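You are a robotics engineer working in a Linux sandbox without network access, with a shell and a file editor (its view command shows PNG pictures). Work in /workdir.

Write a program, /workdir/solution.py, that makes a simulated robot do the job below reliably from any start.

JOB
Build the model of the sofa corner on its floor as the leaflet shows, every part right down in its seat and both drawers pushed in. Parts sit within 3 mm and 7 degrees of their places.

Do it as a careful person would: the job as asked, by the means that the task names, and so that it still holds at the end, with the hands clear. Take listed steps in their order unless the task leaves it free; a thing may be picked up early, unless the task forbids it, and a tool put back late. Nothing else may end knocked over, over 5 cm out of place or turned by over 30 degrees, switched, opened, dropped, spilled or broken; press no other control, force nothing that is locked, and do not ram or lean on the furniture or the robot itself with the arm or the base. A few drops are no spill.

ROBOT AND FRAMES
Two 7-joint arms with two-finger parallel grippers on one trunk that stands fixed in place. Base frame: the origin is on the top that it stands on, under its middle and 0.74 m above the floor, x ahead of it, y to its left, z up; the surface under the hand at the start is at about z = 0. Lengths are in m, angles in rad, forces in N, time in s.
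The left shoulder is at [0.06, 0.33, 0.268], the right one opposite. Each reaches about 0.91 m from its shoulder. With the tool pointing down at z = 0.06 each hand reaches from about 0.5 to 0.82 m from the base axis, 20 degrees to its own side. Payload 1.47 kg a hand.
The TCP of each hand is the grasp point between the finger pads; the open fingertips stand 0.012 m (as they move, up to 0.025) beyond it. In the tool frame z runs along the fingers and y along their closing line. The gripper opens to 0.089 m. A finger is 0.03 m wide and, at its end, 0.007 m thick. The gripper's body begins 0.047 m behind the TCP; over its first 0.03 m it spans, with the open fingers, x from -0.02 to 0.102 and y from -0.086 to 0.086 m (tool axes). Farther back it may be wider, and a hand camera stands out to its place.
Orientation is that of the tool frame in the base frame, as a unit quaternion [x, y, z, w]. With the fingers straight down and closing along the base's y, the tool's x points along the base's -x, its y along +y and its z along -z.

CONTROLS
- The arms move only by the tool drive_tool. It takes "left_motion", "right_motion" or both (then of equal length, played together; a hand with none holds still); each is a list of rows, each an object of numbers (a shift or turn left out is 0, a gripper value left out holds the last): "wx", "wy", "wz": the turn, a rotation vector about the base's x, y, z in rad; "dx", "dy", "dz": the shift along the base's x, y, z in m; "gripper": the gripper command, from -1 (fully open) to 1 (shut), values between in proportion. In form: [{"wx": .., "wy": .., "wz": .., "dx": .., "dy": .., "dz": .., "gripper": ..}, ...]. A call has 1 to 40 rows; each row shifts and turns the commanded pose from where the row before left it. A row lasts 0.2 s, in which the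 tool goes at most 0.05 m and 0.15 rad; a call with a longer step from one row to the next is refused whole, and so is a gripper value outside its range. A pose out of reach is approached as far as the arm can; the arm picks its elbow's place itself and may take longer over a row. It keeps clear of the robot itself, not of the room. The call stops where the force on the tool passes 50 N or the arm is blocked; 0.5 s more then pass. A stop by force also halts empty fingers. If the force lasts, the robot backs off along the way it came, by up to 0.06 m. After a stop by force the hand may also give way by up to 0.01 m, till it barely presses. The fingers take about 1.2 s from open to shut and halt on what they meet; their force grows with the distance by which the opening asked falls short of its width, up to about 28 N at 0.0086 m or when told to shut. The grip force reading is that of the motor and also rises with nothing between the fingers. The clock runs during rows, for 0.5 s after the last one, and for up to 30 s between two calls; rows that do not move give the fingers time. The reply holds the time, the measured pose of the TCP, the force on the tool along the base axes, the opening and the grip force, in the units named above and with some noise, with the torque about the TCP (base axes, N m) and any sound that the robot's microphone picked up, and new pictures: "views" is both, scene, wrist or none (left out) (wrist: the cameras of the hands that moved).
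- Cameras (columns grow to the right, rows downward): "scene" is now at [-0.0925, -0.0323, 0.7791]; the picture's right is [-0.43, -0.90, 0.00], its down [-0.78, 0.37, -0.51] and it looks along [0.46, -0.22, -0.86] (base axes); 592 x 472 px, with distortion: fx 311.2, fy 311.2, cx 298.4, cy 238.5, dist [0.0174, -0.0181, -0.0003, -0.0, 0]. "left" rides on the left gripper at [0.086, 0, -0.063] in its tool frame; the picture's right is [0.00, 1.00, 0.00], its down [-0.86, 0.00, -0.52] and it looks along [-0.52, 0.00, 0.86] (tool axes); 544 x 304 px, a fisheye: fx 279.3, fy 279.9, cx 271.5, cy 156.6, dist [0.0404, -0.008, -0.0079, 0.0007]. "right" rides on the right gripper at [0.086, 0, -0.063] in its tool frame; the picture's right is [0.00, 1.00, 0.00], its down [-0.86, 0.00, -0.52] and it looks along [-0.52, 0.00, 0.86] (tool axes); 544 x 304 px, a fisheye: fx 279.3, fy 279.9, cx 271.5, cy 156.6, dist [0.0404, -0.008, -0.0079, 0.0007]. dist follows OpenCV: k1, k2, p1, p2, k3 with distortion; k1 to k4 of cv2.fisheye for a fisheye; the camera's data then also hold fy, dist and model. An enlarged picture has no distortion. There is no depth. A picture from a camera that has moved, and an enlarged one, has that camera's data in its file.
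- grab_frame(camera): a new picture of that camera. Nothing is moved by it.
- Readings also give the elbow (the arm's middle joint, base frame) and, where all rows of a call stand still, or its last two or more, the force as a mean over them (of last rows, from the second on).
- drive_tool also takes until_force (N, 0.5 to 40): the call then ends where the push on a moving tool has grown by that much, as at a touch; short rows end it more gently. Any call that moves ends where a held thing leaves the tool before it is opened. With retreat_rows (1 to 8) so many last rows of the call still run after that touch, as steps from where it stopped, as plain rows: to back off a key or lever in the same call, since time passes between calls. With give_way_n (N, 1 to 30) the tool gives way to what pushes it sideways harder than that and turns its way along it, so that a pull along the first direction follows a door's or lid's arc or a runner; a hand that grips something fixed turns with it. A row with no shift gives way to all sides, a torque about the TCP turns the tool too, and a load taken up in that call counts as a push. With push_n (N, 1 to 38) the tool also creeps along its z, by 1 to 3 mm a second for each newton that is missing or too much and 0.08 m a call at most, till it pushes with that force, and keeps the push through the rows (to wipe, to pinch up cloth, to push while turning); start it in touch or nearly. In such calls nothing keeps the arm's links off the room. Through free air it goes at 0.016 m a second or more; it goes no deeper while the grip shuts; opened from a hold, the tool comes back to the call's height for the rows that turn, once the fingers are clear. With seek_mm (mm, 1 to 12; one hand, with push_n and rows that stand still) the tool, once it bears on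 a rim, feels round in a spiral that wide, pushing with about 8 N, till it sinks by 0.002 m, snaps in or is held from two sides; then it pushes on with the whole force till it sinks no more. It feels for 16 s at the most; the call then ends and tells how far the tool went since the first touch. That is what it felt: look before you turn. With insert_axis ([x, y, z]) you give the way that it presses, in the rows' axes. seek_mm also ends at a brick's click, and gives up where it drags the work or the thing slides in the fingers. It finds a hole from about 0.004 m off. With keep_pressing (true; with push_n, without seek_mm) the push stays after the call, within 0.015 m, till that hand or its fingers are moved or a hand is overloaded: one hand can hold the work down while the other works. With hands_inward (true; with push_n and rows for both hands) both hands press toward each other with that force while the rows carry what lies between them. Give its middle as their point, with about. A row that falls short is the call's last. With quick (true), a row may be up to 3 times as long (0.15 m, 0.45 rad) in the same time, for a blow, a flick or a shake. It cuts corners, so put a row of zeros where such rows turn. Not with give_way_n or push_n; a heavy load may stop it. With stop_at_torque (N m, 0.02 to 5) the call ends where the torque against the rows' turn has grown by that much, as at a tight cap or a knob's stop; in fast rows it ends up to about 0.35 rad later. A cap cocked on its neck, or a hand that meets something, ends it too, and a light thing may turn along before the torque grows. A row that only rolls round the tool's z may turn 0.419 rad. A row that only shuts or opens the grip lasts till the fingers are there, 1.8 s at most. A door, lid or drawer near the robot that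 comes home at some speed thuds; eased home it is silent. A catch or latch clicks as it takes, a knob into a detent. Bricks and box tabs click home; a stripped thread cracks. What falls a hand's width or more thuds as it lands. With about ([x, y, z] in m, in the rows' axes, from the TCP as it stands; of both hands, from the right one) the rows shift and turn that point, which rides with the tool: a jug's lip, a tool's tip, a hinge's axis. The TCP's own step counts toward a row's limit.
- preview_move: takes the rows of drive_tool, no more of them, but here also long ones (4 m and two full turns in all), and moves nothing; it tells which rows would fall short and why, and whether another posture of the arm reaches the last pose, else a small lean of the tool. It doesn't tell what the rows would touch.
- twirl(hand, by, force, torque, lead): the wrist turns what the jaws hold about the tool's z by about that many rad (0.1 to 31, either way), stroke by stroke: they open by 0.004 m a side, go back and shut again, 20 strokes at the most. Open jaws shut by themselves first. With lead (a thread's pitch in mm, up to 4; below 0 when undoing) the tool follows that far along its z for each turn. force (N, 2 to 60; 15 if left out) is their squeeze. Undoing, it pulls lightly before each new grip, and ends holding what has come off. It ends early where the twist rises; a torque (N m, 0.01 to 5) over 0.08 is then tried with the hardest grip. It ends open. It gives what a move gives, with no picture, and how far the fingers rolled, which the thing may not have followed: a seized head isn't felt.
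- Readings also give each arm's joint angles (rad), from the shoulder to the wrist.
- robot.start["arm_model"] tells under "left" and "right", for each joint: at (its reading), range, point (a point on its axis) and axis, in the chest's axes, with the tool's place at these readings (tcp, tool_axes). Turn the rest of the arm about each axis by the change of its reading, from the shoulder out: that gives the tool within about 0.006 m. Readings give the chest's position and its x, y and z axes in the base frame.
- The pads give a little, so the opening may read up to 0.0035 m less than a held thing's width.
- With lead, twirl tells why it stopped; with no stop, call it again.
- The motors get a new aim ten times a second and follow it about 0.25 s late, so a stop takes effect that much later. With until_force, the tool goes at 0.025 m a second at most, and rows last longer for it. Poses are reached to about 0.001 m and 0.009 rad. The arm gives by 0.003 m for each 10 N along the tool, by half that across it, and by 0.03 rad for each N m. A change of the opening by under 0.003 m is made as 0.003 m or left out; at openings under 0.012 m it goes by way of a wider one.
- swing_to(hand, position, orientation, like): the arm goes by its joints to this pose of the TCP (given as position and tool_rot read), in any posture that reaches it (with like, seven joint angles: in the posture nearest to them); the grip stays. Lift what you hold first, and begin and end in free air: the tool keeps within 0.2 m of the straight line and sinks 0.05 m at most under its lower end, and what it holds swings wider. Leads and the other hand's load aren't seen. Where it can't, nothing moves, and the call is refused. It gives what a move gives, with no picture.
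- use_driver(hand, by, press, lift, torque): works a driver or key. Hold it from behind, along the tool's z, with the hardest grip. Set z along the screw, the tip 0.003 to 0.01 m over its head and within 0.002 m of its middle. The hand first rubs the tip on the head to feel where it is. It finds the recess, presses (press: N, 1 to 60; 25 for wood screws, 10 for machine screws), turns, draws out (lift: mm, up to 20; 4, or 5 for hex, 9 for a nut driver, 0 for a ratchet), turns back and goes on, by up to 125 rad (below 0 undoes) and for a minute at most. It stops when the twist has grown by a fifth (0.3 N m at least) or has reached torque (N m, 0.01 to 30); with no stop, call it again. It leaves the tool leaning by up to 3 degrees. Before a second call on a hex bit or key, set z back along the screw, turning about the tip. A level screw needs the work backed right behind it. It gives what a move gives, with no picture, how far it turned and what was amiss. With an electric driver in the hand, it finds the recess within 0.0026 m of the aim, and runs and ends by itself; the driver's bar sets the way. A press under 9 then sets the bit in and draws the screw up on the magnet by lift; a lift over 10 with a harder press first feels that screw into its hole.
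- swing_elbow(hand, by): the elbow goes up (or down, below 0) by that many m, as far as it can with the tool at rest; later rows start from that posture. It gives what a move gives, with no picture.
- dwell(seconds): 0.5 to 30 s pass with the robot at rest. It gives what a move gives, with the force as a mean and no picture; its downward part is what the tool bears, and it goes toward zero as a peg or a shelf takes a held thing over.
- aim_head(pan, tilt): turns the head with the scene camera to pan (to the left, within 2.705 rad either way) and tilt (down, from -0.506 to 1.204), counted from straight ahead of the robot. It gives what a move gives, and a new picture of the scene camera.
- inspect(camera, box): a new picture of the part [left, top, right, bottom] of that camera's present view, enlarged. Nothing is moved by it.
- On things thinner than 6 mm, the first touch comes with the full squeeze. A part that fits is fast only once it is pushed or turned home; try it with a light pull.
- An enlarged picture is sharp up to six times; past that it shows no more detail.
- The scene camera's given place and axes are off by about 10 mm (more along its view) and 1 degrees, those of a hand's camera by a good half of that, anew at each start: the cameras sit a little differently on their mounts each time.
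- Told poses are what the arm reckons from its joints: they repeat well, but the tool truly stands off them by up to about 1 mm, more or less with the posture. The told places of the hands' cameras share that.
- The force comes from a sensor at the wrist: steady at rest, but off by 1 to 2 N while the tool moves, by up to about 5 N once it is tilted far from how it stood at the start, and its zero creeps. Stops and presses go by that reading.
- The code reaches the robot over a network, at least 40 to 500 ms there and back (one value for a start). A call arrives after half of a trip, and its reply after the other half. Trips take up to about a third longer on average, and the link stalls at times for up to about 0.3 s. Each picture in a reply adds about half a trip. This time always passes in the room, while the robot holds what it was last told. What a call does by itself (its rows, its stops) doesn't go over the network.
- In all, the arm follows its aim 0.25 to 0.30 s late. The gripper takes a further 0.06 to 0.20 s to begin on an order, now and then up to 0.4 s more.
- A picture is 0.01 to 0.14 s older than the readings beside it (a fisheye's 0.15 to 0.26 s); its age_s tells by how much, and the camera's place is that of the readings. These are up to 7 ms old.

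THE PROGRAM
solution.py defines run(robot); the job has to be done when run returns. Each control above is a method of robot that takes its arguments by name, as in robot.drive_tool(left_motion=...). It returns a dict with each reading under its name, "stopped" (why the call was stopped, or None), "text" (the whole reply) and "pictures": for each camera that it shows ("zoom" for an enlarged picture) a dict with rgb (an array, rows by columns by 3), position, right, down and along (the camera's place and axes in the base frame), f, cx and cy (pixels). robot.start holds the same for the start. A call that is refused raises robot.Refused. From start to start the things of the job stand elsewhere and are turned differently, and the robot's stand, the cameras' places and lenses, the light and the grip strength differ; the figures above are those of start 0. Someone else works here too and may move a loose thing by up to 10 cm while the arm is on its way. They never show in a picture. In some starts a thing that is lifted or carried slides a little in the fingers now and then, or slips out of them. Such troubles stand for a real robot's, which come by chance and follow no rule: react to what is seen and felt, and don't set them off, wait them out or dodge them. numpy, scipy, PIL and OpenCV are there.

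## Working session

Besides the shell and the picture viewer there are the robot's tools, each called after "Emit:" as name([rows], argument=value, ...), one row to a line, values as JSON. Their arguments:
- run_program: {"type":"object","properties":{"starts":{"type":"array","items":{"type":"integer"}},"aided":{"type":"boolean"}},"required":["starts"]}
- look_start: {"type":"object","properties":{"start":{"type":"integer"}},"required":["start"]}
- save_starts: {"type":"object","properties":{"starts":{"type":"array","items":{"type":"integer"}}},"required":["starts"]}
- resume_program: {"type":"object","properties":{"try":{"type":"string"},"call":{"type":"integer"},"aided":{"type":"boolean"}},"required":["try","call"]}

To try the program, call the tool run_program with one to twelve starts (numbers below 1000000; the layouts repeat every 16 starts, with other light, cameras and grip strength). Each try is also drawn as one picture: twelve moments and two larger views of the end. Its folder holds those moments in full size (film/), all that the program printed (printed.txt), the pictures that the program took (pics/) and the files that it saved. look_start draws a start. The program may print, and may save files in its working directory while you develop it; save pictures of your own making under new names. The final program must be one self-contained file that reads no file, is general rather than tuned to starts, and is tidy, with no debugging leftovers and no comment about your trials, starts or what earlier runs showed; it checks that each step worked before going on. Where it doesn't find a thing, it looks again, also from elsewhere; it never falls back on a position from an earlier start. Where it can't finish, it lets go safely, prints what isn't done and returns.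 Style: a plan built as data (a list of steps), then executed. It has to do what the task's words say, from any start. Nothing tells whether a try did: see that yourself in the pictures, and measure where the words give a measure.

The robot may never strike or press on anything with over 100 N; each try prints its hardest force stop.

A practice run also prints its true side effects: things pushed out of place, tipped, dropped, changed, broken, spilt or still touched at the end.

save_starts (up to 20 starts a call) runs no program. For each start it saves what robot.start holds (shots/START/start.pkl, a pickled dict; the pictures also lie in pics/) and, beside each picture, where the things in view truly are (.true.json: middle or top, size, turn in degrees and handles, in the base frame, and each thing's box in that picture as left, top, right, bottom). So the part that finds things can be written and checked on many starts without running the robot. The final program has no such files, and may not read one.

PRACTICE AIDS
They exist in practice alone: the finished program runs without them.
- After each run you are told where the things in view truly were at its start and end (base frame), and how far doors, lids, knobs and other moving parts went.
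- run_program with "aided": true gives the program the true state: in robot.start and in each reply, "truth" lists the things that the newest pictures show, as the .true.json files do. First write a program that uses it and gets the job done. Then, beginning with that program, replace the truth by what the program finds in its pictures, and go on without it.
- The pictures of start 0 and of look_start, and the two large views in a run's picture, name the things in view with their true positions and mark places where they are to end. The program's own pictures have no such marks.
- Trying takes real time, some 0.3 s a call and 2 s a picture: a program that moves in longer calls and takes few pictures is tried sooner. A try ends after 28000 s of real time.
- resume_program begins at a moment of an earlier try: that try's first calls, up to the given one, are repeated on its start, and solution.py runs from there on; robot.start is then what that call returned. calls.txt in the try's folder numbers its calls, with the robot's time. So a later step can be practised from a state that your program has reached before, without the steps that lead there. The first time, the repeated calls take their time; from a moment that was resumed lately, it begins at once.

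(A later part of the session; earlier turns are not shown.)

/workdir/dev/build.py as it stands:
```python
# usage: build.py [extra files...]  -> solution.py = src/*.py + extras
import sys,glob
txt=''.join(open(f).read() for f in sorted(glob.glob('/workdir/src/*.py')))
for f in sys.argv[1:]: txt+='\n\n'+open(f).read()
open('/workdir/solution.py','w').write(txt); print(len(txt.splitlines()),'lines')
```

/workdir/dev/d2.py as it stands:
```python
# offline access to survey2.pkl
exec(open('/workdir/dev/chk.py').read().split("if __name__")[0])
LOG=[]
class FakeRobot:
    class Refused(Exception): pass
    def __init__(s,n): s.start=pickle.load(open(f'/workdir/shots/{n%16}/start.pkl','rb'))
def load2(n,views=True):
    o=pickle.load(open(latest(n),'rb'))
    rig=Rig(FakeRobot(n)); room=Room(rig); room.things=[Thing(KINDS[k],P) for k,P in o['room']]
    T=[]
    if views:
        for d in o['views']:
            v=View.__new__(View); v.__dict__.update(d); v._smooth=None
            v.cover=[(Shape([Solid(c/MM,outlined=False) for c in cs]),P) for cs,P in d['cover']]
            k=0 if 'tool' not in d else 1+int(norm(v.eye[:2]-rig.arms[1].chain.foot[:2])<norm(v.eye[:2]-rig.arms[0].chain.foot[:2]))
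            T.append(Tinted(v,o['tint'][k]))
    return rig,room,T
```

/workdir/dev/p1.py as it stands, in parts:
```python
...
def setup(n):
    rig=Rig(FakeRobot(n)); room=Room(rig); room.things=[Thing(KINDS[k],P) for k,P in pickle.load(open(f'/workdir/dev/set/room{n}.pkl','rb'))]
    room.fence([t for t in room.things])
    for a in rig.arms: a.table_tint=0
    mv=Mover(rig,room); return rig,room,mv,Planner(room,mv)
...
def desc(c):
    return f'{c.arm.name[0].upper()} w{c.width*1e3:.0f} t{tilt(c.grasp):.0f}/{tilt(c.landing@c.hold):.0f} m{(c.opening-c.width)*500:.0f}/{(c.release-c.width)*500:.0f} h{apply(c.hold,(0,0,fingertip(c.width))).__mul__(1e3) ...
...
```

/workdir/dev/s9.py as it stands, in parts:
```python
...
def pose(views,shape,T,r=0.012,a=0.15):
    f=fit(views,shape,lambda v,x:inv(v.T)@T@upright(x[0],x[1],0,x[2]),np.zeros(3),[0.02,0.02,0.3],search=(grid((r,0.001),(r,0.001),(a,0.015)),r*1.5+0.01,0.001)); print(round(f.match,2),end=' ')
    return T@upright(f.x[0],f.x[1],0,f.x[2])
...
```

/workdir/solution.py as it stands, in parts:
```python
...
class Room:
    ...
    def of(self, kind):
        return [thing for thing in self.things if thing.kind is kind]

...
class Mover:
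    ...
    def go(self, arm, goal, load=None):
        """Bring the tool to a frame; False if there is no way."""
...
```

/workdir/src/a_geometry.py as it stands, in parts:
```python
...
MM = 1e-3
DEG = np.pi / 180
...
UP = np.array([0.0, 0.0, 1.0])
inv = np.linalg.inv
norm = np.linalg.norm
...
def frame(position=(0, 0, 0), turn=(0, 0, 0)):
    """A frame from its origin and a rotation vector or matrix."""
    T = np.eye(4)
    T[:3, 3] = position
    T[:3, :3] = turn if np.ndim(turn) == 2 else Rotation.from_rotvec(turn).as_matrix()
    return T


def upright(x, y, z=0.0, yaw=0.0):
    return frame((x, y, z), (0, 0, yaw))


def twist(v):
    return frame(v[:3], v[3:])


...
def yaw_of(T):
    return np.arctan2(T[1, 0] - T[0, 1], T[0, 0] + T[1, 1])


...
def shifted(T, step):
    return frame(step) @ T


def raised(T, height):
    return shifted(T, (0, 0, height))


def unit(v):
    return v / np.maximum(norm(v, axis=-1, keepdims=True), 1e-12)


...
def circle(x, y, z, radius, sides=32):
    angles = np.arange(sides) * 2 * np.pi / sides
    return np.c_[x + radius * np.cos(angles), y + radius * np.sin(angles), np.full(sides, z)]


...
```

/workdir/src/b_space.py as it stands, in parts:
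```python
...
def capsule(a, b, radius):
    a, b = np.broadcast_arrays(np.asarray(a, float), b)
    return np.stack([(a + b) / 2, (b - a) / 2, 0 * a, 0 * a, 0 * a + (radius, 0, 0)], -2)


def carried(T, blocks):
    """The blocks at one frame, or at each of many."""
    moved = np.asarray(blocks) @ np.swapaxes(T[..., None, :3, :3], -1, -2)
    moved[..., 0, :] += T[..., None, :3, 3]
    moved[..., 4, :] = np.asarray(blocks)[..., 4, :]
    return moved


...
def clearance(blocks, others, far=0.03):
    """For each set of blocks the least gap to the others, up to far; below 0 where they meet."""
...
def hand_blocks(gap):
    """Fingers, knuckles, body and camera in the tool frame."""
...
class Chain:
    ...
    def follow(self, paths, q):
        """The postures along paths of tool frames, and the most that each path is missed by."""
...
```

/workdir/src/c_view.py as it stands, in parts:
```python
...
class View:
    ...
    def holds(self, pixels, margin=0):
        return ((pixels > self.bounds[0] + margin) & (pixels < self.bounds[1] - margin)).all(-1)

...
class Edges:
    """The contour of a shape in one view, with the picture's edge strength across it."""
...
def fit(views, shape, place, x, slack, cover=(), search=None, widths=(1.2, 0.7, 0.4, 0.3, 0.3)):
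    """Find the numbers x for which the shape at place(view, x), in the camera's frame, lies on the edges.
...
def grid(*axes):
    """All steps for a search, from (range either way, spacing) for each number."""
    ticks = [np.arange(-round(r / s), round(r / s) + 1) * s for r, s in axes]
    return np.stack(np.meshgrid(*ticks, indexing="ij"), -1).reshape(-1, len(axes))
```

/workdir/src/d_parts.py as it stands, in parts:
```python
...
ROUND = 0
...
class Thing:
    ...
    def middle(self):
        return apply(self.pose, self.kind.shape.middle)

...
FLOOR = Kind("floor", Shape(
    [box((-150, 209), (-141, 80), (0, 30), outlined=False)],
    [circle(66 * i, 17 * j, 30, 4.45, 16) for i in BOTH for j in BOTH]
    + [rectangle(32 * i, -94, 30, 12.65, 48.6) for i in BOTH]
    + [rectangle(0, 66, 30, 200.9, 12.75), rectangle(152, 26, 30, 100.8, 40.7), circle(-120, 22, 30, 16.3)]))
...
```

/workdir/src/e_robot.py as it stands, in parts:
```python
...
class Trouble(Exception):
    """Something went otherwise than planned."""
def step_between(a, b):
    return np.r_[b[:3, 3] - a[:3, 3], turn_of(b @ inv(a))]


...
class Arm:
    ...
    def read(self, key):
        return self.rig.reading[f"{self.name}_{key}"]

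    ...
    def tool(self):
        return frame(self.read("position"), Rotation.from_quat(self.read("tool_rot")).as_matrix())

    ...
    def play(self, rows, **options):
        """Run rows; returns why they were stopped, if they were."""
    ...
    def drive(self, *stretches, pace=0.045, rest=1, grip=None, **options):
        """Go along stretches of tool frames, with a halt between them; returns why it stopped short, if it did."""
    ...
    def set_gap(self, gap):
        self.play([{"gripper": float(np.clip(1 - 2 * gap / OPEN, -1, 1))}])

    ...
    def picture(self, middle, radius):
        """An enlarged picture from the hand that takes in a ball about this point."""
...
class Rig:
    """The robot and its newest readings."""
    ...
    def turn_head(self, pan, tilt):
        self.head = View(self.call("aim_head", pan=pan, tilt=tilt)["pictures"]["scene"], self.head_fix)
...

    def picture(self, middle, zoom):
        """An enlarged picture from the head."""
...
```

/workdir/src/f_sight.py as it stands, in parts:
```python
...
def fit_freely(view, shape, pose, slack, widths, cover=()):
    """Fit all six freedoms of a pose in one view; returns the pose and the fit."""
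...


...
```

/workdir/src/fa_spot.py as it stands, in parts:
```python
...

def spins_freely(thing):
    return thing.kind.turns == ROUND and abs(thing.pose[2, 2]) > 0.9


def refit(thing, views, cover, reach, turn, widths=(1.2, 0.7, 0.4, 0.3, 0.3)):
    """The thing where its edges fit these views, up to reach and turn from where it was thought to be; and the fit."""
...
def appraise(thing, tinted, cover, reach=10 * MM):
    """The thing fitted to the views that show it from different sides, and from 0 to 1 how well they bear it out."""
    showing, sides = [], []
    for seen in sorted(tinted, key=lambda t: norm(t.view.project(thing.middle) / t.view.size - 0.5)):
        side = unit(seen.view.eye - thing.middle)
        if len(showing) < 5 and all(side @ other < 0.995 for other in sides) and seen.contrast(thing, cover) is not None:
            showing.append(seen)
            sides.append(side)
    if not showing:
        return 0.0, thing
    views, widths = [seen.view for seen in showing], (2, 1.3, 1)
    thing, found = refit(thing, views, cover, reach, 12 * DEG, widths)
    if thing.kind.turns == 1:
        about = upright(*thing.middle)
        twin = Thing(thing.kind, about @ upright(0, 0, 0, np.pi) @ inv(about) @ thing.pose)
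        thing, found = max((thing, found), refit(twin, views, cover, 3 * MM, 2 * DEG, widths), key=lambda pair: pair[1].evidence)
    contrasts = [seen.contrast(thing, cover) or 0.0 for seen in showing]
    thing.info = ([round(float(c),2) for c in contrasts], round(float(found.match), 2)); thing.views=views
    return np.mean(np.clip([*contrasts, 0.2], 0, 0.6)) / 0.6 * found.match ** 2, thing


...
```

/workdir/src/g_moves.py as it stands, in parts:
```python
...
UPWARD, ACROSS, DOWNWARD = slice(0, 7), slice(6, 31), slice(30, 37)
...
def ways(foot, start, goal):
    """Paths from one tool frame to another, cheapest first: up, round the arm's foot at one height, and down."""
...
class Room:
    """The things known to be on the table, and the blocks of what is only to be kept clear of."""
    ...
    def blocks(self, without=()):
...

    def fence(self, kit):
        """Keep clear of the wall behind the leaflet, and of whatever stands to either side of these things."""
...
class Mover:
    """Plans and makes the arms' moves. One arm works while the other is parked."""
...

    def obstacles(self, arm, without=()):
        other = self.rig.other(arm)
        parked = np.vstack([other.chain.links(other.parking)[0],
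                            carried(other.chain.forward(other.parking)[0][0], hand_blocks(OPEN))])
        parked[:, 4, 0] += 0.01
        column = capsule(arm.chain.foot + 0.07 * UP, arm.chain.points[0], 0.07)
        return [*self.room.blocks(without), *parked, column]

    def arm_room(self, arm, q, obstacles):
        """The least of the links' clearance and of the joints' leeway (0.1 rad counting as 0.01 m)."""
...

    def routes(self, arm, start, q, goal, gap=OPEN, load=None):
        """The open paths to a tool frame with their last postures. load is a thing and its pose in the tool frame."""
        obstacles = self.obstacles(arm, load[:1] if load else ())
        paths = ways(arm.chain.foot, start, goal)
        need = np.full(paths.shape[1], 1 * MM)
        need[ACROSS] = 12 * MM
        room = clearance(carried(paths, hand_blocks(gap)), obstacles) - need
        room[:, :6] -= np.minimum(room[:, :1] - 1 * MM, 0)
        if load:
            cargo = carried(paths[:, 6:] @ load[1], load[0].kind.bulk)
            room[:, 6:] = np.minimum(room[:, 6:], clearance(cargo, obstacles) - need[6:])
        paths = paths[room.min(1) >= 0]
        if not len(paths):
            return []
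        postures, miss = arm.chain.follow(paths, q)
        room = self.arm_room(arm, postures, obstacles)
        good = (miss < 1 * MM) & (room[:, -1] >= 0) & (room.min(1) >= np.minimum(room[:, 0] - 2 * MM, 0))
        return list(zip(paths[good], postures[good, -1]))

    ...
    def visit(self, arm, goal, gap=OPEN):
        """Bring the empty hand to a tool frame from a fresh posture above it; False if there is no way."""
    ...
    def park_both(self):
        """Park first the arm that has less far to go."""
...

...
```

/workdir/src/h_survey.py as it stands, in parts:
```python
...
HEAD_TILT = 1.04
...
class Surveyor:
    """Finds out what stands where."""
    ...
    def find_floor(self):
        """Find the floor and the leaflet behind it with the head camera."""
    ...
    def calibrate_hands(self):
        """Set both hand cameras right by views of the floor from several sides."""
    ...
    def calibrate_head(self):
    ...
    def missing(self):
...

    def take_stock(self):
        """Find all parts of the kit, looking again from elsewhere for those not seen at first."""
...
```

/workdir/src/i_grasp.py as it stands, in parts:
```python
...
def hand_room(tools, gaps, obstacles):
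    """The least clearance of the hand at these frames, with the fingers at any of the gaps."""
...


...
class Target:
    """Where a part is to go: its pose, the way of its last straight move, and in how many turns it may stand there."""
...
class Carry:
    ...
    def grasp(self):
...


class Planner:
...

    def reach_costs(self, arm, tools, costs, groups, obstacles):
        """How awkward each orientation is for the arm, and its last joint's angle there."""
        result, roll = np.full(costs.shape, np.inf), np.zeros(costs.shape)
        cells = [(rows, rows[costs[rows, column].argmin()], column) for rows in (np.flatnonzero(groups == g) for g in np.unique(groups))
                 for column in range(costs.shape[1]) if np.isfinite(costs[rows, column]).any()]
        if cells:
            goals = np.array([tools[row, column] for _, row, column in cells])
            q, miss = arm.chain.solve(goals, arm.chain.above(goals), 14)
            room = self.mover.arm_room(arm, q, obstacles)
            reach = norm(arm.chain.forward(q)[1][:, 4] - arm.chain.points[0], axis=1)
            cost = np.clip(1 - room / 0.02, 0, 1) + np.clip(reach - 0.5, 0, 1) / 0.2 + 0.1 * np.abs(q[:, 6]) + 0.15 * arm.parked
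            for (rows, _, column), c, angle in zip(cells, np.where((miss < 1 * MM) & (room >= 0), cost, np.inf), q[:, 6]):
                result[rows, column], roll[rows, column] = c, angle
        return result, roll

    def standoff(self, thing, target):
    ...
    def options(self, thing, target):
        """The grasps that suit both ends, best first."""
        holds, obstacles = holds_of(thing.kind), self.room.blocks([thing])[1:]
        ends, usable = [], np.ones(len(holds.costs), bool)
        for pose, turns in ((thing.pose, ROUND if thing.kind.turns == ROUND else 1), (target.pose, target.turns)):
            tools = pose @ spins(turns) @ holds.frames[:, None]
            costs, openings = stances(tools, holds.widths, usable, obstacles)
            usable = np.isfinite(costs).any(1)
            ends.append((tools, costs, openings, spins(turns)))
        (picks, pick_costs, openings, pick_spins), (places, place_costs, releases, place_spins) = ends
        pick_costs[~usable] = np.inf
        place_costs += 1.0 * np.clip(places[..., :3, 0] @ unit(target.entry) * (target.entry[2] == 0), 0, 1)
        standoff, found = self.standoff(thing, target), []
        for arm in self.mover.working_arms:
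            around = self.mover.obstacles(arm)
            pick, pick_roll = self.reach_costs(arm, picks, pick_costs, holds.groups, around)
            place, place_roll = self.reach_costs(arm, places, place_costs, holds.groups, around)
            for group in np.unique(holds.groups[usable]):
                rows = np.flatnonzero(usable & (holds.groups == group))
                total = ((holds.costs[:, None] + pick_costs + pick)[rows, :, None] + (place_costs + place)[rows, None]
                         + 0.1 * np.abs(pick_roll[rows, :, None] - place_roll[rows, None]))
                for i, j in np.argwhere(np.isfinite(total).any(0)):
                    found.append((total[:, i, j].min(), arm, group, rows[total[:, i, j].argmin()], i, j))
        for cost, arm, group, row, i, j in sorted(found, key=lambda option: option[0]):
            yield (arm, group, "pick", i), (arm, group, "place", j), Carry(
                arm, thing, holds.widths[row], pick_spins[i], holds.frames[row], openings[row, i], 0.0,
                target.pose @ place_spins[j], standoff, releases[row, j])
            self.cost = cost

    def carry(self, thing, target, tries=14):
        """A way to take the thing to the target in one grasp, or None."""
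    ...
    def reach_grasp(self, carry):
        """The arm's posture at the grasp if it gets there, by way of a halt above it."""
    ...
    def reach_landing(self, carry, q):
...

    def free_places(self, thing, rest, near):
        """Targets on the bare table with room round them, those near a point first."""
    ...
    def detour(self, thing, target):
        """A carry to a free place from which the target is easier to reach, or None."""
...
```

```bash
cd /workdir && python - <<'E'
p='/workdir/src/i_grasp.py'; s=open(p).read()
s=s.replace('''    def reach_costs(self, arm, tools, costs, groups, obstacles):
        """How awkward each orientation is for the arm, and its last joint's angle there."""
        result, roll = np.full(costs.shape, np.inf), np.zeros(costs.shape)
''','''    def reach_costs(self, arm, tools, costs, openings, groups):
        """The costs of these stances with what is awkward in them for this arm, and its last joint's angle."""
        costs, obstacles = costs.copy(), self.mover.obstacles(arm)
        for gap in np.unique(openings[np.isfinite(costs)]):
            these = np.isfinite(costs) & (openings == gap)
            costs[these] += np.where(hand_room(tools[these], [gap], self.mover.robot_blocks(arm)) > 2 * MM, 0, np.inf)
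        result, roll = np.full(costs.shape, np.inf), np.zeros(costs.shape)
''')
s=s.replace("        return result, roll\n","        return costs + result, roll\n")
s=s.replace('''            around = self.mover.obstacles(arm)
            pick, pick_roll = self.reach_costs(arm, picks, pick_costs, holds.groups, around)
            place, place_roll = self.reach_costs(arm, places, place_costs, holds.groups, around)
''','''            pick, pick_roll = self.reach_costs(arm, picks, pick_costs, openings, holds.groups)
            place, place_roll = self.reach_costs(arm, places, place_costs, releases, holds.groups)
''')
s=s.replace("total = ((holds.costs[:, None] + pick_costs + pick)[rows, :, None] + (place_costs + place)[rows, None]","total = ((holds.costs[:, None] + pick)[rows, :, None] + place[rows, None]")
open(p,'w').write(s)
p='/workdir/src/g_moves.py'; s=open(p).read()
s=s.replace('''    def obstacles(self, arm, without=()):
        other =''','''    def robot_blocks(self, arm):
        """The parked arm, and this one's own column."""
        other =''')
s=s.replace('''        column = capsule(arm.chain.foot + 0.07 * UP, arm.chain.points[0], 0.07)
        return [*self.room.blocks(without), *parked, column]
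''','''        return [*parked, capsule(arm.chain.foot + 0.07 * UP, arm.chain.points[0], 0.066)]

    def obstacles(self, arm, without=()):
        return [*self.room.blocks(without), *self.robot_blocks(arm)]
''')
s=s.replace('''        need = np.full(paths.shape[1], 1 * MM)
        need[ACROSS] = 12 * MM
''','''        aside = np.minimum(*(norm(paths[..., :2, 3] - end[:2, 3], axis=2) for end in (start, goal)))
        need = np.full(aside.shape, 1 * MM)
        need[:, ACROSS] = np.minimum(3 * MM + 0.3 * aside[:, ACROSS], 12 * MM)
''')
s=s.replace("- need[6:])","- need[:, 6:])")
open(p,'w').write(s)
E
(python dev/p1.py 1 3 10 > /tmp/a.txt 2>&1 &  python dev/p1.py 11 13 > /tmp/b.txt 2>&1; wait); cat /tmp/a.txt /tmp/b.txt | grep -E "FAIL|DETOUR|done|Error" | cut -c1-190
```

```text
1 done 32 s
   3 front right leg DETOUR [0.12 0.23] R w13 t-15/-15 m9/9 h[0, -2, 19] so10 to [0.13 0.06] R w13 t-0/-0 m9/9 h[0, 0, 18] so18 25.4s
3 done 74 s
   10 front right leg DETOUR [ 0.16 -0.29] R w13 t-23/60 m9/9 h[0, -3, 19] so10 to [ 0.49 -0.15] R w13 t-0/-0 m9/9 h[0, 0, 18] so18 5.4s
   10 right trestle FAIL [ 0.12 -0.4 ] 9.0s
10 done 31 s
   11 right seat pad DETOUR [ 0.47 -0.25] L w64 t-0/-0 m9/9 h[0, 0, 5] so10 to [0.34 0.03] R w41 t-0/-0 m9/9 h[-4, 0, 7] so20 4.9s
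   11 right trestle DETOUR [ 0.11 -0.43] R w12 t45/45 m9/9 h[0, -3, 29] so10 to [0.4  0.03] L w48 t15/15 m9/5 h[4, 0, 21] so18 4.5s
   11 right drawer DETOUR [ 0.36 -0.73] R w43 t-0/-0 m9/9 h[0, 2, 6] so10 to [0.4  0.03] R w12 t-0/-0 m9/9 h[0, -30, 3] so43 1.6s
11 done 41 s
   13 front right leg DETOUR [0.12 0.24] R w13 t-30/-30 m9/9 h[0, -4, 20] so10 to [0.46 0.03] R w13 t-0/-0 m9/9 h[0, 0, 18] so18 26.3s
13 done 77 s
```

```bash
cd /workdir && cat > dev/p5.py <<'E'
exec(open('/workdir/dev/p1.py').read().split("if __name__")[0])
n,kind,xy=int(sys.argv[1]),KINDS[sys.argv[2]],np.array(list(map(float,sys.argv[3:5])))
rig,room,mv,pl=setup(n)
th=min(room.of(kind),key=lambda t:norm(t.middle[:2]-xy))
for place in list(pl.free_places(th,kind.rests[0],np.array([0.42,-0.2,0])))[:8]:
  print('place',place.pose[:2,3],round(yaw_of(place.pose)/DEG))
  for k,(pk,plc,c) in enumerate(pl.options(th,place)):
    if k>1: break
    q=pl.reach_grasp(c); arm=c.arm
    print('  ',desc(c),q is not None and pl.reach_landing(c,q))
    if q is not None:
        hover=shifted(c.landing@c.hold,c.standoff); ob=mv.obstacles(arm,[th])
        paths=ways(arm.chain.foot,c.grasp,hover)
        h=clearance(carried(paths,hand_blocks(c.width)),ob); g=clearance(carried(paths[:,6:]@inv(c.hold),kind.bulk),ob)
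        P,miss=arm.chain.follow(paths,q); ar=mv.arm_room(arm,P,ob)
        b=np.argsort(-np.minimum(np.minimum(h[:,6:].min(1),g.min(1)),ar.min(1)))[:2]
        for i in b: print('       hand %.0f@%d cargo %.0f@%d arm %.0f@%d miss %.1f'%(h[i,6:].min()*1e3,h[i,6:].argmin()+6,g[i].min()*1e3,g[i].argmin()+6,ar[i].min()*1e3,ar[i].argmin(),miss[i]*1e3))
E
python dev/p5.py 10 trestle 0.12 -0.4
```

```text
place [ 0.49 -0.15] -90
   R w12 t-30/-30 m9/9 h[0, 2, 26] so10 False
place [ 0.49 -0.15] 0
   R w12 t-30/-30 m9/9 h[0, 2, 26] so10 False
place [ 0.49 -0.15] 90
place [ 0.49 -0.15] 180
   R w12 t-30/-30 m9/9 h[0, 2, 42] so10 False
place [0.58 0.03] -90
   R w12 t-30/-30 m9/9 h[0, -12, 34] so10 True
       hand 13@36 cargo 6@6 arm 6@0 miss 0.0
       hand 13@36 cargo 6@6 arm 6@0 miss 0.0
place [0.58 0.03] 0
place [0.58 0.03] 90
place [0.58 0.03] 180
   R w12 t-30/-30 m9/9 h[0, 2, 26] so10 False
```

```bash
cd /workdir && cat > src/j_work.py <<'E'


# ---------------------------------------------------------------------------
# Picking up, carrying and seating
# ---------------------------------------------------------------------------

TOUCH = 5.0             # N
CREEP = 1.2 * MM        # a row's length where a touch is expected
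LOW_HOVER = 7 * MM      # how far before the mouth of the seat the last picture is taken
SEATED = 1.5 * MM


class Lost(Trouble):
    """A part is not where it was thought to be."""

    def __init__(self, thing, how):
        super().__init__(f"the {thing.kind.name} {how}")
        self.thing = thing


def refit_held(view, kind, hold, cover):
    """The tool's frame in the held part's as a picture shows it, with the part where it was or slid in the fingers."""
    down = -view.tool[2, :3]
    axes = frame(turn=np.c_[np.cross((0, 1, 0), down), (0, 1, 0), down]) @ frame((0, 0, 0.015))

    def pose(x):
        return axes @ twist(x) @ inv(axes) @ inv(hold)

    def place(v, x):
        return inv(v.T) @ v.tool @ pose(x)

    still = fit([view], kind.shape, place, np.zeros(6), np.array([0.3, 0.4, 0.3, 4, 6, 8]) * MM, cover, widths=(0.7, 0.4, 0.3))
    steps = grid((0, 1), (0, 1), (0.008, 0.001), (0, 1), (0.2, 0.02), (0, 1)) + (0, 0, 0.005, 0, 0, 0)
    moved = fit([view], kind.shape, place, np.zeros(6), np.array([0.5, 0.4, 8, 6, 150, 10]) * MM, cover,
                (steps, 0.015 + 0.2 * kind.shape.radius, 0.6 * MM))
    found = moved if moved.match > still.match + 0.08 else still
    say("held", kind.name, "still", still.x * 1e3, still.match, "moved", moved.x * 1e3, moved.match)
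    return inv(pose(found.x)), found


class Worker:
    """Does the handling of one part at a time."""

    def __init__(self, room, mover):
        self.room, self.mover = room, mover

    def look_at(self, arm, thing):
        """Set the pose of a loose part and its neighbours right from a picture close by."""
        view = arm.picture(thing.middle, thing.kind.shape.radius + 0.035)
        cover = self.room.cover([thing])
        found, result = refit(thing, [view], cover, 8 * MM, 10 * DEG)
        if thing.kind.turns == 1:
            found, result = max((found, result), refit(half_turned(found), [view], cover, 3 * MM, 2 * DEG), key=lambda pair: pair[1].evidence)
        say("look", thing.kind.name, (found.middle - thing.middle) * 1e3, yaw_of(found.pose @ inv(thing.pose)) / DEG, result.match, result.seen)
        show("look", view, [found])
        if result.match < 0.55:
            raise Lost(thing, "is not where it was seen")
        thing.pose = found.pose

    def pick(self, carry):
        """Take hold of the part; its hold in the carry is then the measured one."""
        arm, thing = carry.arm, carry.thing
        if not self.mover.visit(arm, raised(carry.grasp, carry.look), carry.opening):
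            raise Trouble(f"there is no way to the {thing.kind.name}")
        planned = carry.grasp
        self.look_at(arm, thing)
        change = step_between(planned, carry.grasp)
        if norm(change[:3]) > 0.012 or norm(change[3:]) > 0.25 \
                or hand_room(carry.grasp[None], (carry.width, carry.opening), self.room.blocks([thing]))[0] < 1 * MM:
            raise Trouble(f"the {thing.kind.name} needs another grasp")
        arm.drive(raised(carry.grasp, carry.look - 0.012), rest=0)
        if arm.drive(carry.grasp, pace=0.005, until_force=TOUCH):
            arm.drive(raised(arm.aim, 0.04))
            raise Lost(thing, "was in the way of the fingers")
        arm.set_gap(0.0)
        thing.pose = thing.pose @ carry.spin
        view = arm.picture(thing.middle, thing.kind.shape.radius + 0.008)
        found, result = refit(thing, [view], self.room.cover([thing]), 3 * MM, 4 * DEG)
        say("grip", arm.gap * 1e3, carry.width * 1e3, (inv(arm.tool) @ np.r_[found.middle - thing.middle, 0])[:3] * 1e3, yaw_of(found.pose @ inv(thing.pose)) / DEG, result.match, result.seen)
        show("grip", view, [found])
        if not holding(carry) or result.match < 0.4:
            self.let_go(arm, carry.opening, 0.04 * UP)
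            raise Lost(thing, "could not be gripped")
        thing.pose, carry.hold = found.pose, inv(found.pose) @ view.tool

    def let_go(self, arm, gap, away):
        arm.set_gap(gap)
        arm.drive(shifted(arm.aim, away), pace=0.015)

    def bring(self, carry):
        arm = carry.arm
        if not self.mover.go(arm, shifted(carry.landing, carry.standoff) @ carry.hold, carry.width, (carry.thing, inv(carry.hold))):
            self.let_go(arm, carry.opening, 0.04 * UP)
            raise Trouble(f"there is no way for the {carry.thing.kind.name}")

    def sight_seat(self, carry, carrier):
        """The tool frame at which the held part is in its seat, from a picture of both."""
        arm, thing, floor = carry.arm, carry.thing, self.room.floor
        if not holding(carry):
            raise Lost(thing, "slipped out of the fingers")
        thing.pose = arm.tool @ inv(carry.hold)
        view = arm.picture(carry.landing[:3, 3], 0.11)
        carry.hold, result = refit_held(view, thing.kind, carry.hold, self.room.cover([thing]))
        thing.pose = view.tool @ inv(carry.hold)
        seen, r1 = fit_freely(view, FLOOR.shape, floor.pose, np.array([1.5, 1.5, 0.7, 2, 2, 4]) * MM, (1.2, 0.7, 0.4, 0.3), self.room.cover([floor]))
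        error = seen @ inv(floor.pose)
        say("floor", r1.x * 1e3, r1.spread[:3] * 1e3, r1.match, r1.seen)
        if carrier is not floor:
            cover = [(shape, error @ pose) for shape, pose in self.room.cover([carrier, thing])] + [(thing.kind.shape, thing.pose)]
            slack = np.array([1.5, 1.5, 0.4, 2, 2, 1e-3 if carrier.kind.turns == ROUND else 10]) * MM
            seen, r2 = fit_freely(view, carrier.kind.shape, error @ carrier.pose, slack, (1.2, 0.7, 0.4, 0.3), cover)
            say("carrier", r2.x * 1e3, r2.spread[:3] * 1e3, r2.match, r2.seen)
        show("seat", view, [thing, Thing(carrier.kind, seen)])
        return seen @ inv(carrier.pose) @ carry.landing @ carry.hold

    def seat(self, carry, carrier, entry):
        """Put the carried part home in its seat and let go."""
        arm, way = carry.arm, unit(entry)
        goal = self.sight_seat(carry, carrier)
        if norm(carry.standoff) > norm(entry) + LOW_HOVER + 6 * MM:
            arm.drive(shifted(goal, carry.standoff + 3 * MM * way), rest=0)
            arm.drive(shifted(goal, -entry - LOW_HOVER * way), pace=0.005, rest=2, until_force=TOUCH)
            goal = self.sight_seat(carry, carrier)
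        for attempt in range(4):
            arm.drive(shifted(goal, -entry - 6 * MM * way), shifted(goal, -entry - 2.5 * MM * way), rest=1)
            stopped = arm.drive(shifted(goal, 3 * MM * way), pace=CREEP, rest=0, until_force=TOUCH)
            short = (goal[:3, 3] - arm.tool[:3, 3]) @ way
            say("insert", stopped, "short", short * 1e3, "off", step_between(goal, arm.tool) * 1e3, arm.force)
            if short < SEATED:
                break
            if attempt == 0:
                arm.drive(shifted(arm.aim, -3 * MM * way))
                goal = self.sight_seat(carry, carrier)
            else:
                arm.play([{}] * 2, push_n=8, seek_mm=3, insert_axis=way.tolist())
                short = (goal[:3, 3] - arm.tool[:3, 3]) @ way
                say("seek", short * 1e3, step_between(goal, arm.tool) * 1e3, arm.rig.reading["text"][:300])
                break
        carry.thing.pose = carry.landing
        self.let_go(arm, carry.release, -0.012 * way)
        arm.drive(raised(arm.aim, 0.04), rest=2)
        view = arm.picture(carry.thing.middle, carry.thing.kind.shape.radius + 0.03)
        pose, result = fit_freely(view, carry.thing.kind.shape, carry.landing, np.array([2, 2, 2, 20, 20, 20]) * MM, (1.5, 1, 0.6, 0.4), self.room.cover([carry.thing]))
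        say("after", result.x * 1e3, result.match, result.seen)
        show("after", view, [Thing(carry.thing.kind, pose)])

    def set_down(self, carry):
        """Stand the carried part on the table and let go."""
        arm, thing = carry.arm, carry.thing
        if not holding(carry):
            raise Lost(thing, "slipped out of the fingers")
        thing.pose = arm.tool @ inv(carry.hold)
        view = arm.picture(thing.middle, thing.kind.shape.radius + 0.02)
        carry.hold, _ = refit_held(view, thing.kind, carry.hold, ())
        goal = carry.landing @ carry.hold
        arm.drive(raised(goal, 6 * MM))
        arm.drive(raised(goal, -3 * MM), pace=CREEP, rest=0, until_force=3.0)
        thing.pose = carry.landing
        self.let_go(arm, carry.release, 0.04 * UP)


def holding(carry):
    return abs(carry.arm.gap - carry.width + 1.5 * MM) < 3.5 * MM
E
python - <<'E'
p='/workdir/src/fa_spot.py'; s=open(p).read()
s=s.replace("""        about = upright(*thing.middle)
        twin = Thing(thing.kind, about @ upright(0, 0, 0, np.pi) @ inv(about) @ thing.pose)
        thing, found = max((thing, found), refit(twin, views""","""        thing, found = max((thing, found), refit(half_turned(thing), views""")
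s=s.replace("""def spins_freely(thing):""","""def half_turned(thing):
    about = upright(*thing.middle)
    return Thing(thing.kind, about @ upright(0, 0, 0, np.pi) @ inv(about) @ thing.pose)


def spins_freely(thing):""")
open(p,'w').write(s)
E
cat > dev/x6.py <<'E'
import pickle,time,base64,zlib
LOG=[]
np.set_printoptions(precision=2,suppress=True,linewidth=170)
OUT=open('log.txt','w')
def say(*a):
    OUT.write(' '.join(f'{x:.2f}' if isinstance(x,float) else str(x) for x in a)+'\n'); OUT.flush()
SHOTS=[0]
def show(tag,view,things):
    im=view.rgb[...,::-1].copy()
    for t in things:
        e=Edges(view,t.kind.shape,inv(view.T)@t.pose,0.001)
        for p,k in zip(e.pixels,e.kind): cv2.circle(im,tuple(map(int,np.round(p))),1,[(0,0,255),(255,0,0),(0,255,0)][k],-1)
    SHOTS[0]+=1; name=f's{SHOTS[0]:03d}_{tag}_{things[0].kind.name.replace(" ","")}'
    cv2.imwrite(name+'.jpg',im[::-1,::-1])
    pickle.dump(dict(view=dict({n:x for n,x in view.__dict__.items() if n not in('cover','_smooth')},cover=[([s.corners for s in sh.solids],P) for sh,P in view.cover]),
        things=[(t.kind.name,t.pose) for t in things],room=[(t.kind.name,t.pose) for t in ROOM[0].things]),open(name+'.pkl','wb'))
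ROOM=[None]
def run(robot):
    t0=time.time()
    rig=Rig(robot); room=Room(rig); mv=Mover(rig,room); sv=Surveyor(rig,room,mv); pl=Planner(room,mv); wk=Worker(room,mv); ROOM[0]=room
    sv.find_floor(); sv.calibrate_hands(); sv.calibrate_head()
    sv.take_stock(); room.fence(room.things)
    print('missing',{k.name:c for k,c in sv.missing().items()},round(time.time()-t0),'s')
    placed=[]
    for st in PLAN:
        car=room.of(st.carrier)[0]
        for attempt in range(5):
            tg=Target(car.pose@frame(np.array(st.seat)*MM),st.kind.turns,car.pose[:3,:3]@np.array(st.travel)*MM)
            cands=[t for t in room.of(st.kind) if t not in placed]
            say('==',st.name,attempt,'t',rig.reading['time_s'],round(time.time()-t0))
            try:
                c=next((c for c in (pl.carry(t,tg) for t in cands) if c),None)
                if c:
                    wk.pick(c); wk.bring(c); wk.seat(c,car,tg.entry); placed.append(c.thing); break
                d=next((d for d in (pl.detour(t,tg) for t in cands) if d),None)
                if not d: print('no plan',st.name); break
                wk.pick(d[0]); wk.bring(d[0]); wk.set_down(d[0])
            except Lost as e:
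                print(st.name,e); say('LOST',e); return
            except Trouble as e:
                print(st.name,e); say('TROUBLE',e)
    mv.park_both(); rig.turn_head(float(np.arctan2(room.floor.middle[1],0.45)),HEAD_TILT); rig.picture(room.floor.middle,3)
    print(round(time.time()-t0),'s')
E
python dev/build.py dev/x6.py
```

```text
1889 lines
```

Emit:
run_program(starts=[4,9])

```text
start 4: the program ran to its end; ended at 377 s after 237 calls; force stops 0; side effects: none; picture: runs/020_start4/film.png
truly, at the start (base frame, m): model sofa leg middle [0.425, 0.297, 0.02], turned 161.0 degrees; model sofa leg middle [0.332, 0.465, 0.02], turned -76.0 degrees; model sofa leg middle [0.435, 0.361, 0.02], turned -34.0 degrees; model sofa leg middle [0.161, 0.322, 0.02], turned -122.0 degrees; model sofa base middle [0.318, 0.351, 0.012], turned -103.0 degrees; model seat pad middle [0.206, 0.516, 0.007], turned 77.0 degrees; model armrest middle [0.29, 0.507, 0.016], turned 122.0 degrees; model seat pad middle [0.133, 0.204, 0.007], turned -151.0 degrees; model armrest middle [0.473, 0.117, 0.016], turned 160.0 degrees; model sofa back middle [0.508, 0.452, 0.025], turned 88.0 degrees; model table trestle middle [0.153, -0.095, 0.025], turned -75.0 degrees; model table trestle middle [0.208, -0.25, 0.025], turned -94.0 degrees; model table top middle [0.069, -0.144, 0.005], turned 99.0 degrees; model lamp stand middle [0.234, -0.205, 0.056], turned -166.0 degrees; model lampshade middle [0.361, -0.447, 0.014], turned -4.0 degrees; model sideboard middle [0.477, -0.032, 0.039], turned 89.0 degrees
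truly, at the end (base frame, m): model sofa leg middle [0.358, 0.014, 0.04], turned 116.0 degrees; model sofa leg middle [0.324, 0.147, 0.04], turned -137.0 degrees; model sofa leg middle [0.323, 0.014, 0.04], turned -64.0 degrees; model sofa leg middle [0.357, 0.146, 0.04], turned -153.0 degrees; model sofa base middle [0.35, 0.4, 0.012], turned -105.0 degrees; model seat pad middle [0.206, 0.516, 0.007], turned 77.0 degrees; model armrest middle [0.29, 0.507, 0.016], turned 122.0 degrees; model seat pad middle [0.133, 0.204, 0.007], turned -151.0 degrees; model armrest middle [0.473, 0.117, 0.016], turned 160.0 degrees; model sofa back middle [0.508, 0.452, 0.025], turned 88.0 degrees; model table trestle middle [0.153, -0.095, 0.025], turned -75.0 degrees; model table trestle middle [0.208, -0.25, 0.025], turned -94.0 degrees; model table top middle [0.069, -0.144, 0.005], turned 99.0 degrees; model lamp stand middle [0.234, -0.205, 0.056], turned -166.0 degrees; model lampshade middle [0.361, -0.447, 0.014], turned -4.0 degrees; model sideboard middle [0.477, -0.032, 0.039], turned 89.0 degrees
right 6 [0.16 0.22 0.29 0.13 0.24 0.15]
left 6 [0.3  0.16 0.4  0.14 0.33 0.2 ]
missing {} 155 s
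sofa base the base was in the way of the fingers

start 9: the program ran to its end; ended at 471 s after 304 calls; force stops 0; side effects: none; picture: runs/020_start9/film.png
truly, at the start (base frame, m): model sofa leg middle [0.329, 0.267, 0.02], turned 59.0 degrees; model sofa leg middle [0.42, 0.169, 0.02], turned -47.0 degrees; model sofa leg middle [0.562, -0.009, 0.02], turned 165.0 degrees; model sofa base middle [0.308, 0.044, 0.012], turned -94.0 degrees; model seat pad middle [0.391, 0.004, 0.007], turned -101.0 degrees; model armrest middle [0.561, 0.049, 0.016], turned -137.0 degrees; model seat pad middle [0.438, 0.246, 0.007], turned -152.0 degrees; model armrest middle [0.392, 0.089, 0.016], turned 70.0 degrees; model sofa back middle [0.469, 0.037, 0.025], turned -89.0 degrees; model table trestle middle [0.279, -0.457, 0.025], turned -95.0 degrees; model table trestle middle [0.259, -0.531, 0.025], turned -80.0 degrees; model table top middle [0.072, -0.54, 0.005], turned -60.0 degrees; model lamp stand middle [0.245, -0.687, 0.056], turned 173.0 degrees; model lampshade middle [0.213, -0.583, 0.014], turned -74.0 degrees; model sideboard middle [0.39, -0.513, 0.039], turned -90.0 degrees; model drawer middle [0.571, -0.602, 0.01], turned 32.0 degrees
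truly, at the end (base frame, m): model sofa leg middle [0.357, -0.154, 0.04], turned 15.0 degrees; model sofa leg middle [0.323, -0.154, 0.039], turned -47.0 degrees; model sofa leg middle [0.323, -0.285, 0.039], turned 90.0 degrees; model sofa base middle [0.34, -0.22, 0.064], turned -90.0 degrees; model seat pad middle [0.331, -0.187, 0.075], turned -90.0 degrees; model armrest middle [0.561, 0.049, 0.016], turned -137.0 degrees; model seat pad middle [0.332, -0.253, 0.075], turned -90.0 degrees; model armrest middle [0.392, 0.089, 0.016], turned 70.0 degrees; model sofa back middle [0.491, 0.038, 0.008], turned -94.0 degrees; model table trestle middle [0.279, -0.457, 0.025], turned -95.0 degrees; model table top middle [0.072, -0.54, 0.005], turned -60.0 degrees; model lamp stand middle [0.245, -0.687, 0.056], turned 173.0 degrees; model lampshade middle [0.213, -0.583, 0.014], turned -74.0 degrees; model sideboard middle [0.39, -0.513, 0.039], turned -90.0 degrees; model drawer middle [0.571, -0.602, 0.01], turned 32.0 degrees; model drawer middle [0.389, -0.677, 0.01], turned -96.0 degrees
left 5 [0.25 0.22 0.38 0.18 0.17]
right 6 [0.69 0.64 0.37 0.25 0.36 0.31]
missing {} 140 s
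sofa back the right arm was stopped: stopped in row 5 (right hand): the held thing left the tool; the commanded pose is now the measured one
sofa back the back needs another grasp
sofa back the back could not be gripped
```

```bash
cd /workdir; cut -c1-210 runs/020_start9/log.txt | tail -62; echo; tail -5 runs/020_start4/log.txt | cut -c1-200; tail -12 runs/020_start4/calls.txt
```

```text
== rear left leg 0 t 181.30 140
look leg [-0.18  0.51  0.  ] -0.00 0.94 1.00
grip 12.40 13.00 [ 0.01 -0.14 -0.  ] 0.00 0.97 0.65
held leg still [-0.02 -0.07  0.01  0.21 -0.28  0.03] 0.56 moved [-0.07 -0.07 -1.69  0.21 -8.46 -0.01] 0.98
floor [-0.18 -0.    0.21  0.2   0.11  0.75] [0.28 0.13 0.3 ] 1.00 0.30
insert None short -1.11 off [ 0.01 -0.08 -1.11  5.17  3.53  0.14] [-0.9  1.9  4.4]
after [-0.07 -0.5  -1.34 -3.14  2.61  0.51] 0.95 0.74
== rear right leg 0 t 243.10 160
look leg [-0.16  1.05  0.  ] 0.00 0.91 1.00
grip 12.80 13.00 [-0.12  0.42 -0.03] -0.00 0.88 0.68
held leg still [ 0.07 -0.05  0.06  0.33 -0.44 -0.13] 0.94 moved [-0.03 -0.03  0.4   0.96 -2.89 -0.15] 0.92
floor [-0.43 -0.27  0.07  0.09 -0.16  1.14] [0.21 0.24 0.41] 0.98 0.38
insert stopped in row 13 (left hand): the force on the tool changed by as much as was asked; the commanded pose now lies on the row's line, as far along as the tool got short -0.27 off [ 0.2  -0.45 -0.27 -3.73 
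after [ 0.27 -0.29 -1.21  5.46  1.86  0.34] 0.96 0.78
== front left leg 0 t 274.40 173
look leg [ 0.02 -0.72  0.  ] -0.00 0.93 1.00
grip 12.80 13.00 [ 0.03 -0.05 -0.  ] 0.00 0.98 0.67
held leg still [ 0.   -0.06  0.09 -0.43 -1.11 -0.03] 0.97 moved [-0.08 -0.07  0.29 -1.16 -8.79 -0.05] 0.97
floor [-0.34  0.13 -0.06  0.27  0.23  1.54] [0.18 0.18 0.24] 1.00 0.30
insert stopped in row 13 (left hand): the force on the tool changed by as much as was asked; the commanded pose now lies on the row's line, as far along as the tool got short -0.52 off [ 0.47 -0.51 -0.52 -0.23 
after [-0.27  0.22 -1.33  5.47  1.6   0.71] 0.97 0.74
== front right leg 0 t 306.00 187
look leg [0.17 0.71 0.  ] -0.00 0.90 1.00
grip 12.40 13.00 [-0.67  0.4   0.18] 0.00 0.77 0.63
held leg still [-0.04  0.04 -0.03  0.13 -0.54 -0.11] 0.82 moved [ -0.03   0.04   0.77   0.45 -33.86  -0.11] 0.84
floor [ 0.16  0.01  0.3  -0.49  0.47  2.72] [0.19 0.15 0.23] 0.99 0.50
insert stopped in row 13 (right hand): the force on the tool changed by as much as was asked; the commanded pose now lies on the row's line, as far along as the tool got short -0.36 off [ 0.19 -0.27 -0.36  1.55
after [-0.03 -0.74 -1.57 -1.24  0.57  0.35] 0.98 0.67
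== sofa base 0 t 341.00 201
look base [ 1.15 -0.87  0.  ] -0.11 0.99 1.00
grip 58.00 57.80 [ 0.31 -0.34  0.  ] 0.13 0.99 0.69
held base still [ 0.22  0.34 -0.07 -0.22 -1.38 -4.82] 0.39 moved [-0.22 -0.02  7.26  0.75  4.21 -1.27] 0.98
floor [ 0.67  0.27  0.21 -0.18 -0.02  0.79] [0.37 0.2  0.35] 1.00 0.45
insert stopped in row 11 (right hand): the force on the tool changed by as much as was asked; the commanded pose now lies on the row's line, as far along as the tool got short -1.17 off [ 0.59 -0.09 -1.17  1.08
after [ 0.3   0.52 -0.74 -4.12  2.73  4.07] 0.99 1.00
== left seat pad 0 t 370.80 211
look pad [ 0.74 -0.86 -0.  ] -0.14 0.99 1.00
grip 40.80 40.80 [ 0.36  0.66 -0.  ] 0.25 0.99 0.66
held pad still [ 0.01 -0.05  0.01  0.05 -0.21 -0.44] 0.19 moved [  0.43  -0.07   4.63  -0.1  -58.71  -0.61] 0.96
floor [ 0.51 -0.08  0.12 -0.33  0.26 -0.65] [0.27 0.18 0.33] 1.00 0.63
carrier [-0.3   0.34 -0.29 -0.05  0.17  5.13] [0.19 0.15 0.31] 0.97 0.62
insert stopped in row 12 (right hand): the force on the tool changed by as much as was asked; the commanded pose now lies on the row's line, as far along as the tool got short -0.14 off [ 0.58 -0.04 -0.14 -2.15
after [-0.26  0.09  0.16  3.16  0.85  7.29] 0.97 1.00
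== right seat pad 0 t 398.80 222
look pad [ 0.88 -1.67  0.  ] -0.06 0.99 1.00
grip 40.80 40.80 [ 0.11  0.34 -0.  ] -0.06 0.99 0.67
held pad still [ 0.15 -0.01  0.14 -0.11  0.65  0.4 ] 0.38 moved [ 0.12 -0.08  3.27  0.64 27.08  0.98] 0.96
floor [ 0.41  0.17  0.24 -0.25  0.41 -0.05] [0.26 0.16 0.31] 1.00 0.58
carrier [-0.09  0.04 -0.01 -0.01 -0.02  1.56] [0.42 0.18 0.4 ] 0.99 0.22
insert None short -1.06 off [ 0.67  0.12 -1.06 -1.03 -5.06  3.27] [-0.8 -0.1  3.1]
after [ 0.13 -0.46 -0.03  0.03 -2.88  4.48] 0.96 0.80
== sofa back 0 t 429.10 233
look back [ 0.7  -1.06  0.  ] -0.05 0.98 1.00
grip 14.90 14.70 [-0.06 -0.48 -0.  ] 0.03 0.95 0.70
TROUBLE the right arm was stopped: stopped in row 5 (right hand): the held thing left the tool; the commanded pose is now the measured one
== sofa back 1 t 447.00 238
look back [ 5.72  1.1  -0.  ] 175.34 0.62 1.00
TROUBLE the back needs another grasp
== sofa back 2 t 454.30 241
look back [ 1.41  0.12 -0.  ] -0.01 0.55 1.00
grip 0.00 14.70 [-0.33  1.37 -0.  ] 0.04 0.70 0.44
LOST the back could not be gripped

insert stopped in row 12 (left hand): the force on the tool changed by as much as was asked; the commanded pose now lies on the row's line, as far along as the tool got short 0.10 off [ 0.49 -0.28  0.
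after [-0.11 -0.35 -1.55 -2.1   3.52 -0.84] 0.96 0.74
== sofa base 0 t 362.00 213
look base [-0.49 -0.91  0.  ] 0.16 0.98 1.00
LOST the base was in the way of the fingers
226 360.6 s drive_tool
227 362.0 s drive_tool
228 362.2 s inspect
229 363.3 s preview_move
230 365.0 s drive_tool
231 368.7 s swing_to
232 369.0 s preview_move
233 372.5 s drive_tool
234 372.7 s inspect
235 373.9 s drive_tool
236 375.9 s drive_tool
237 377.1 s drive_tool
```

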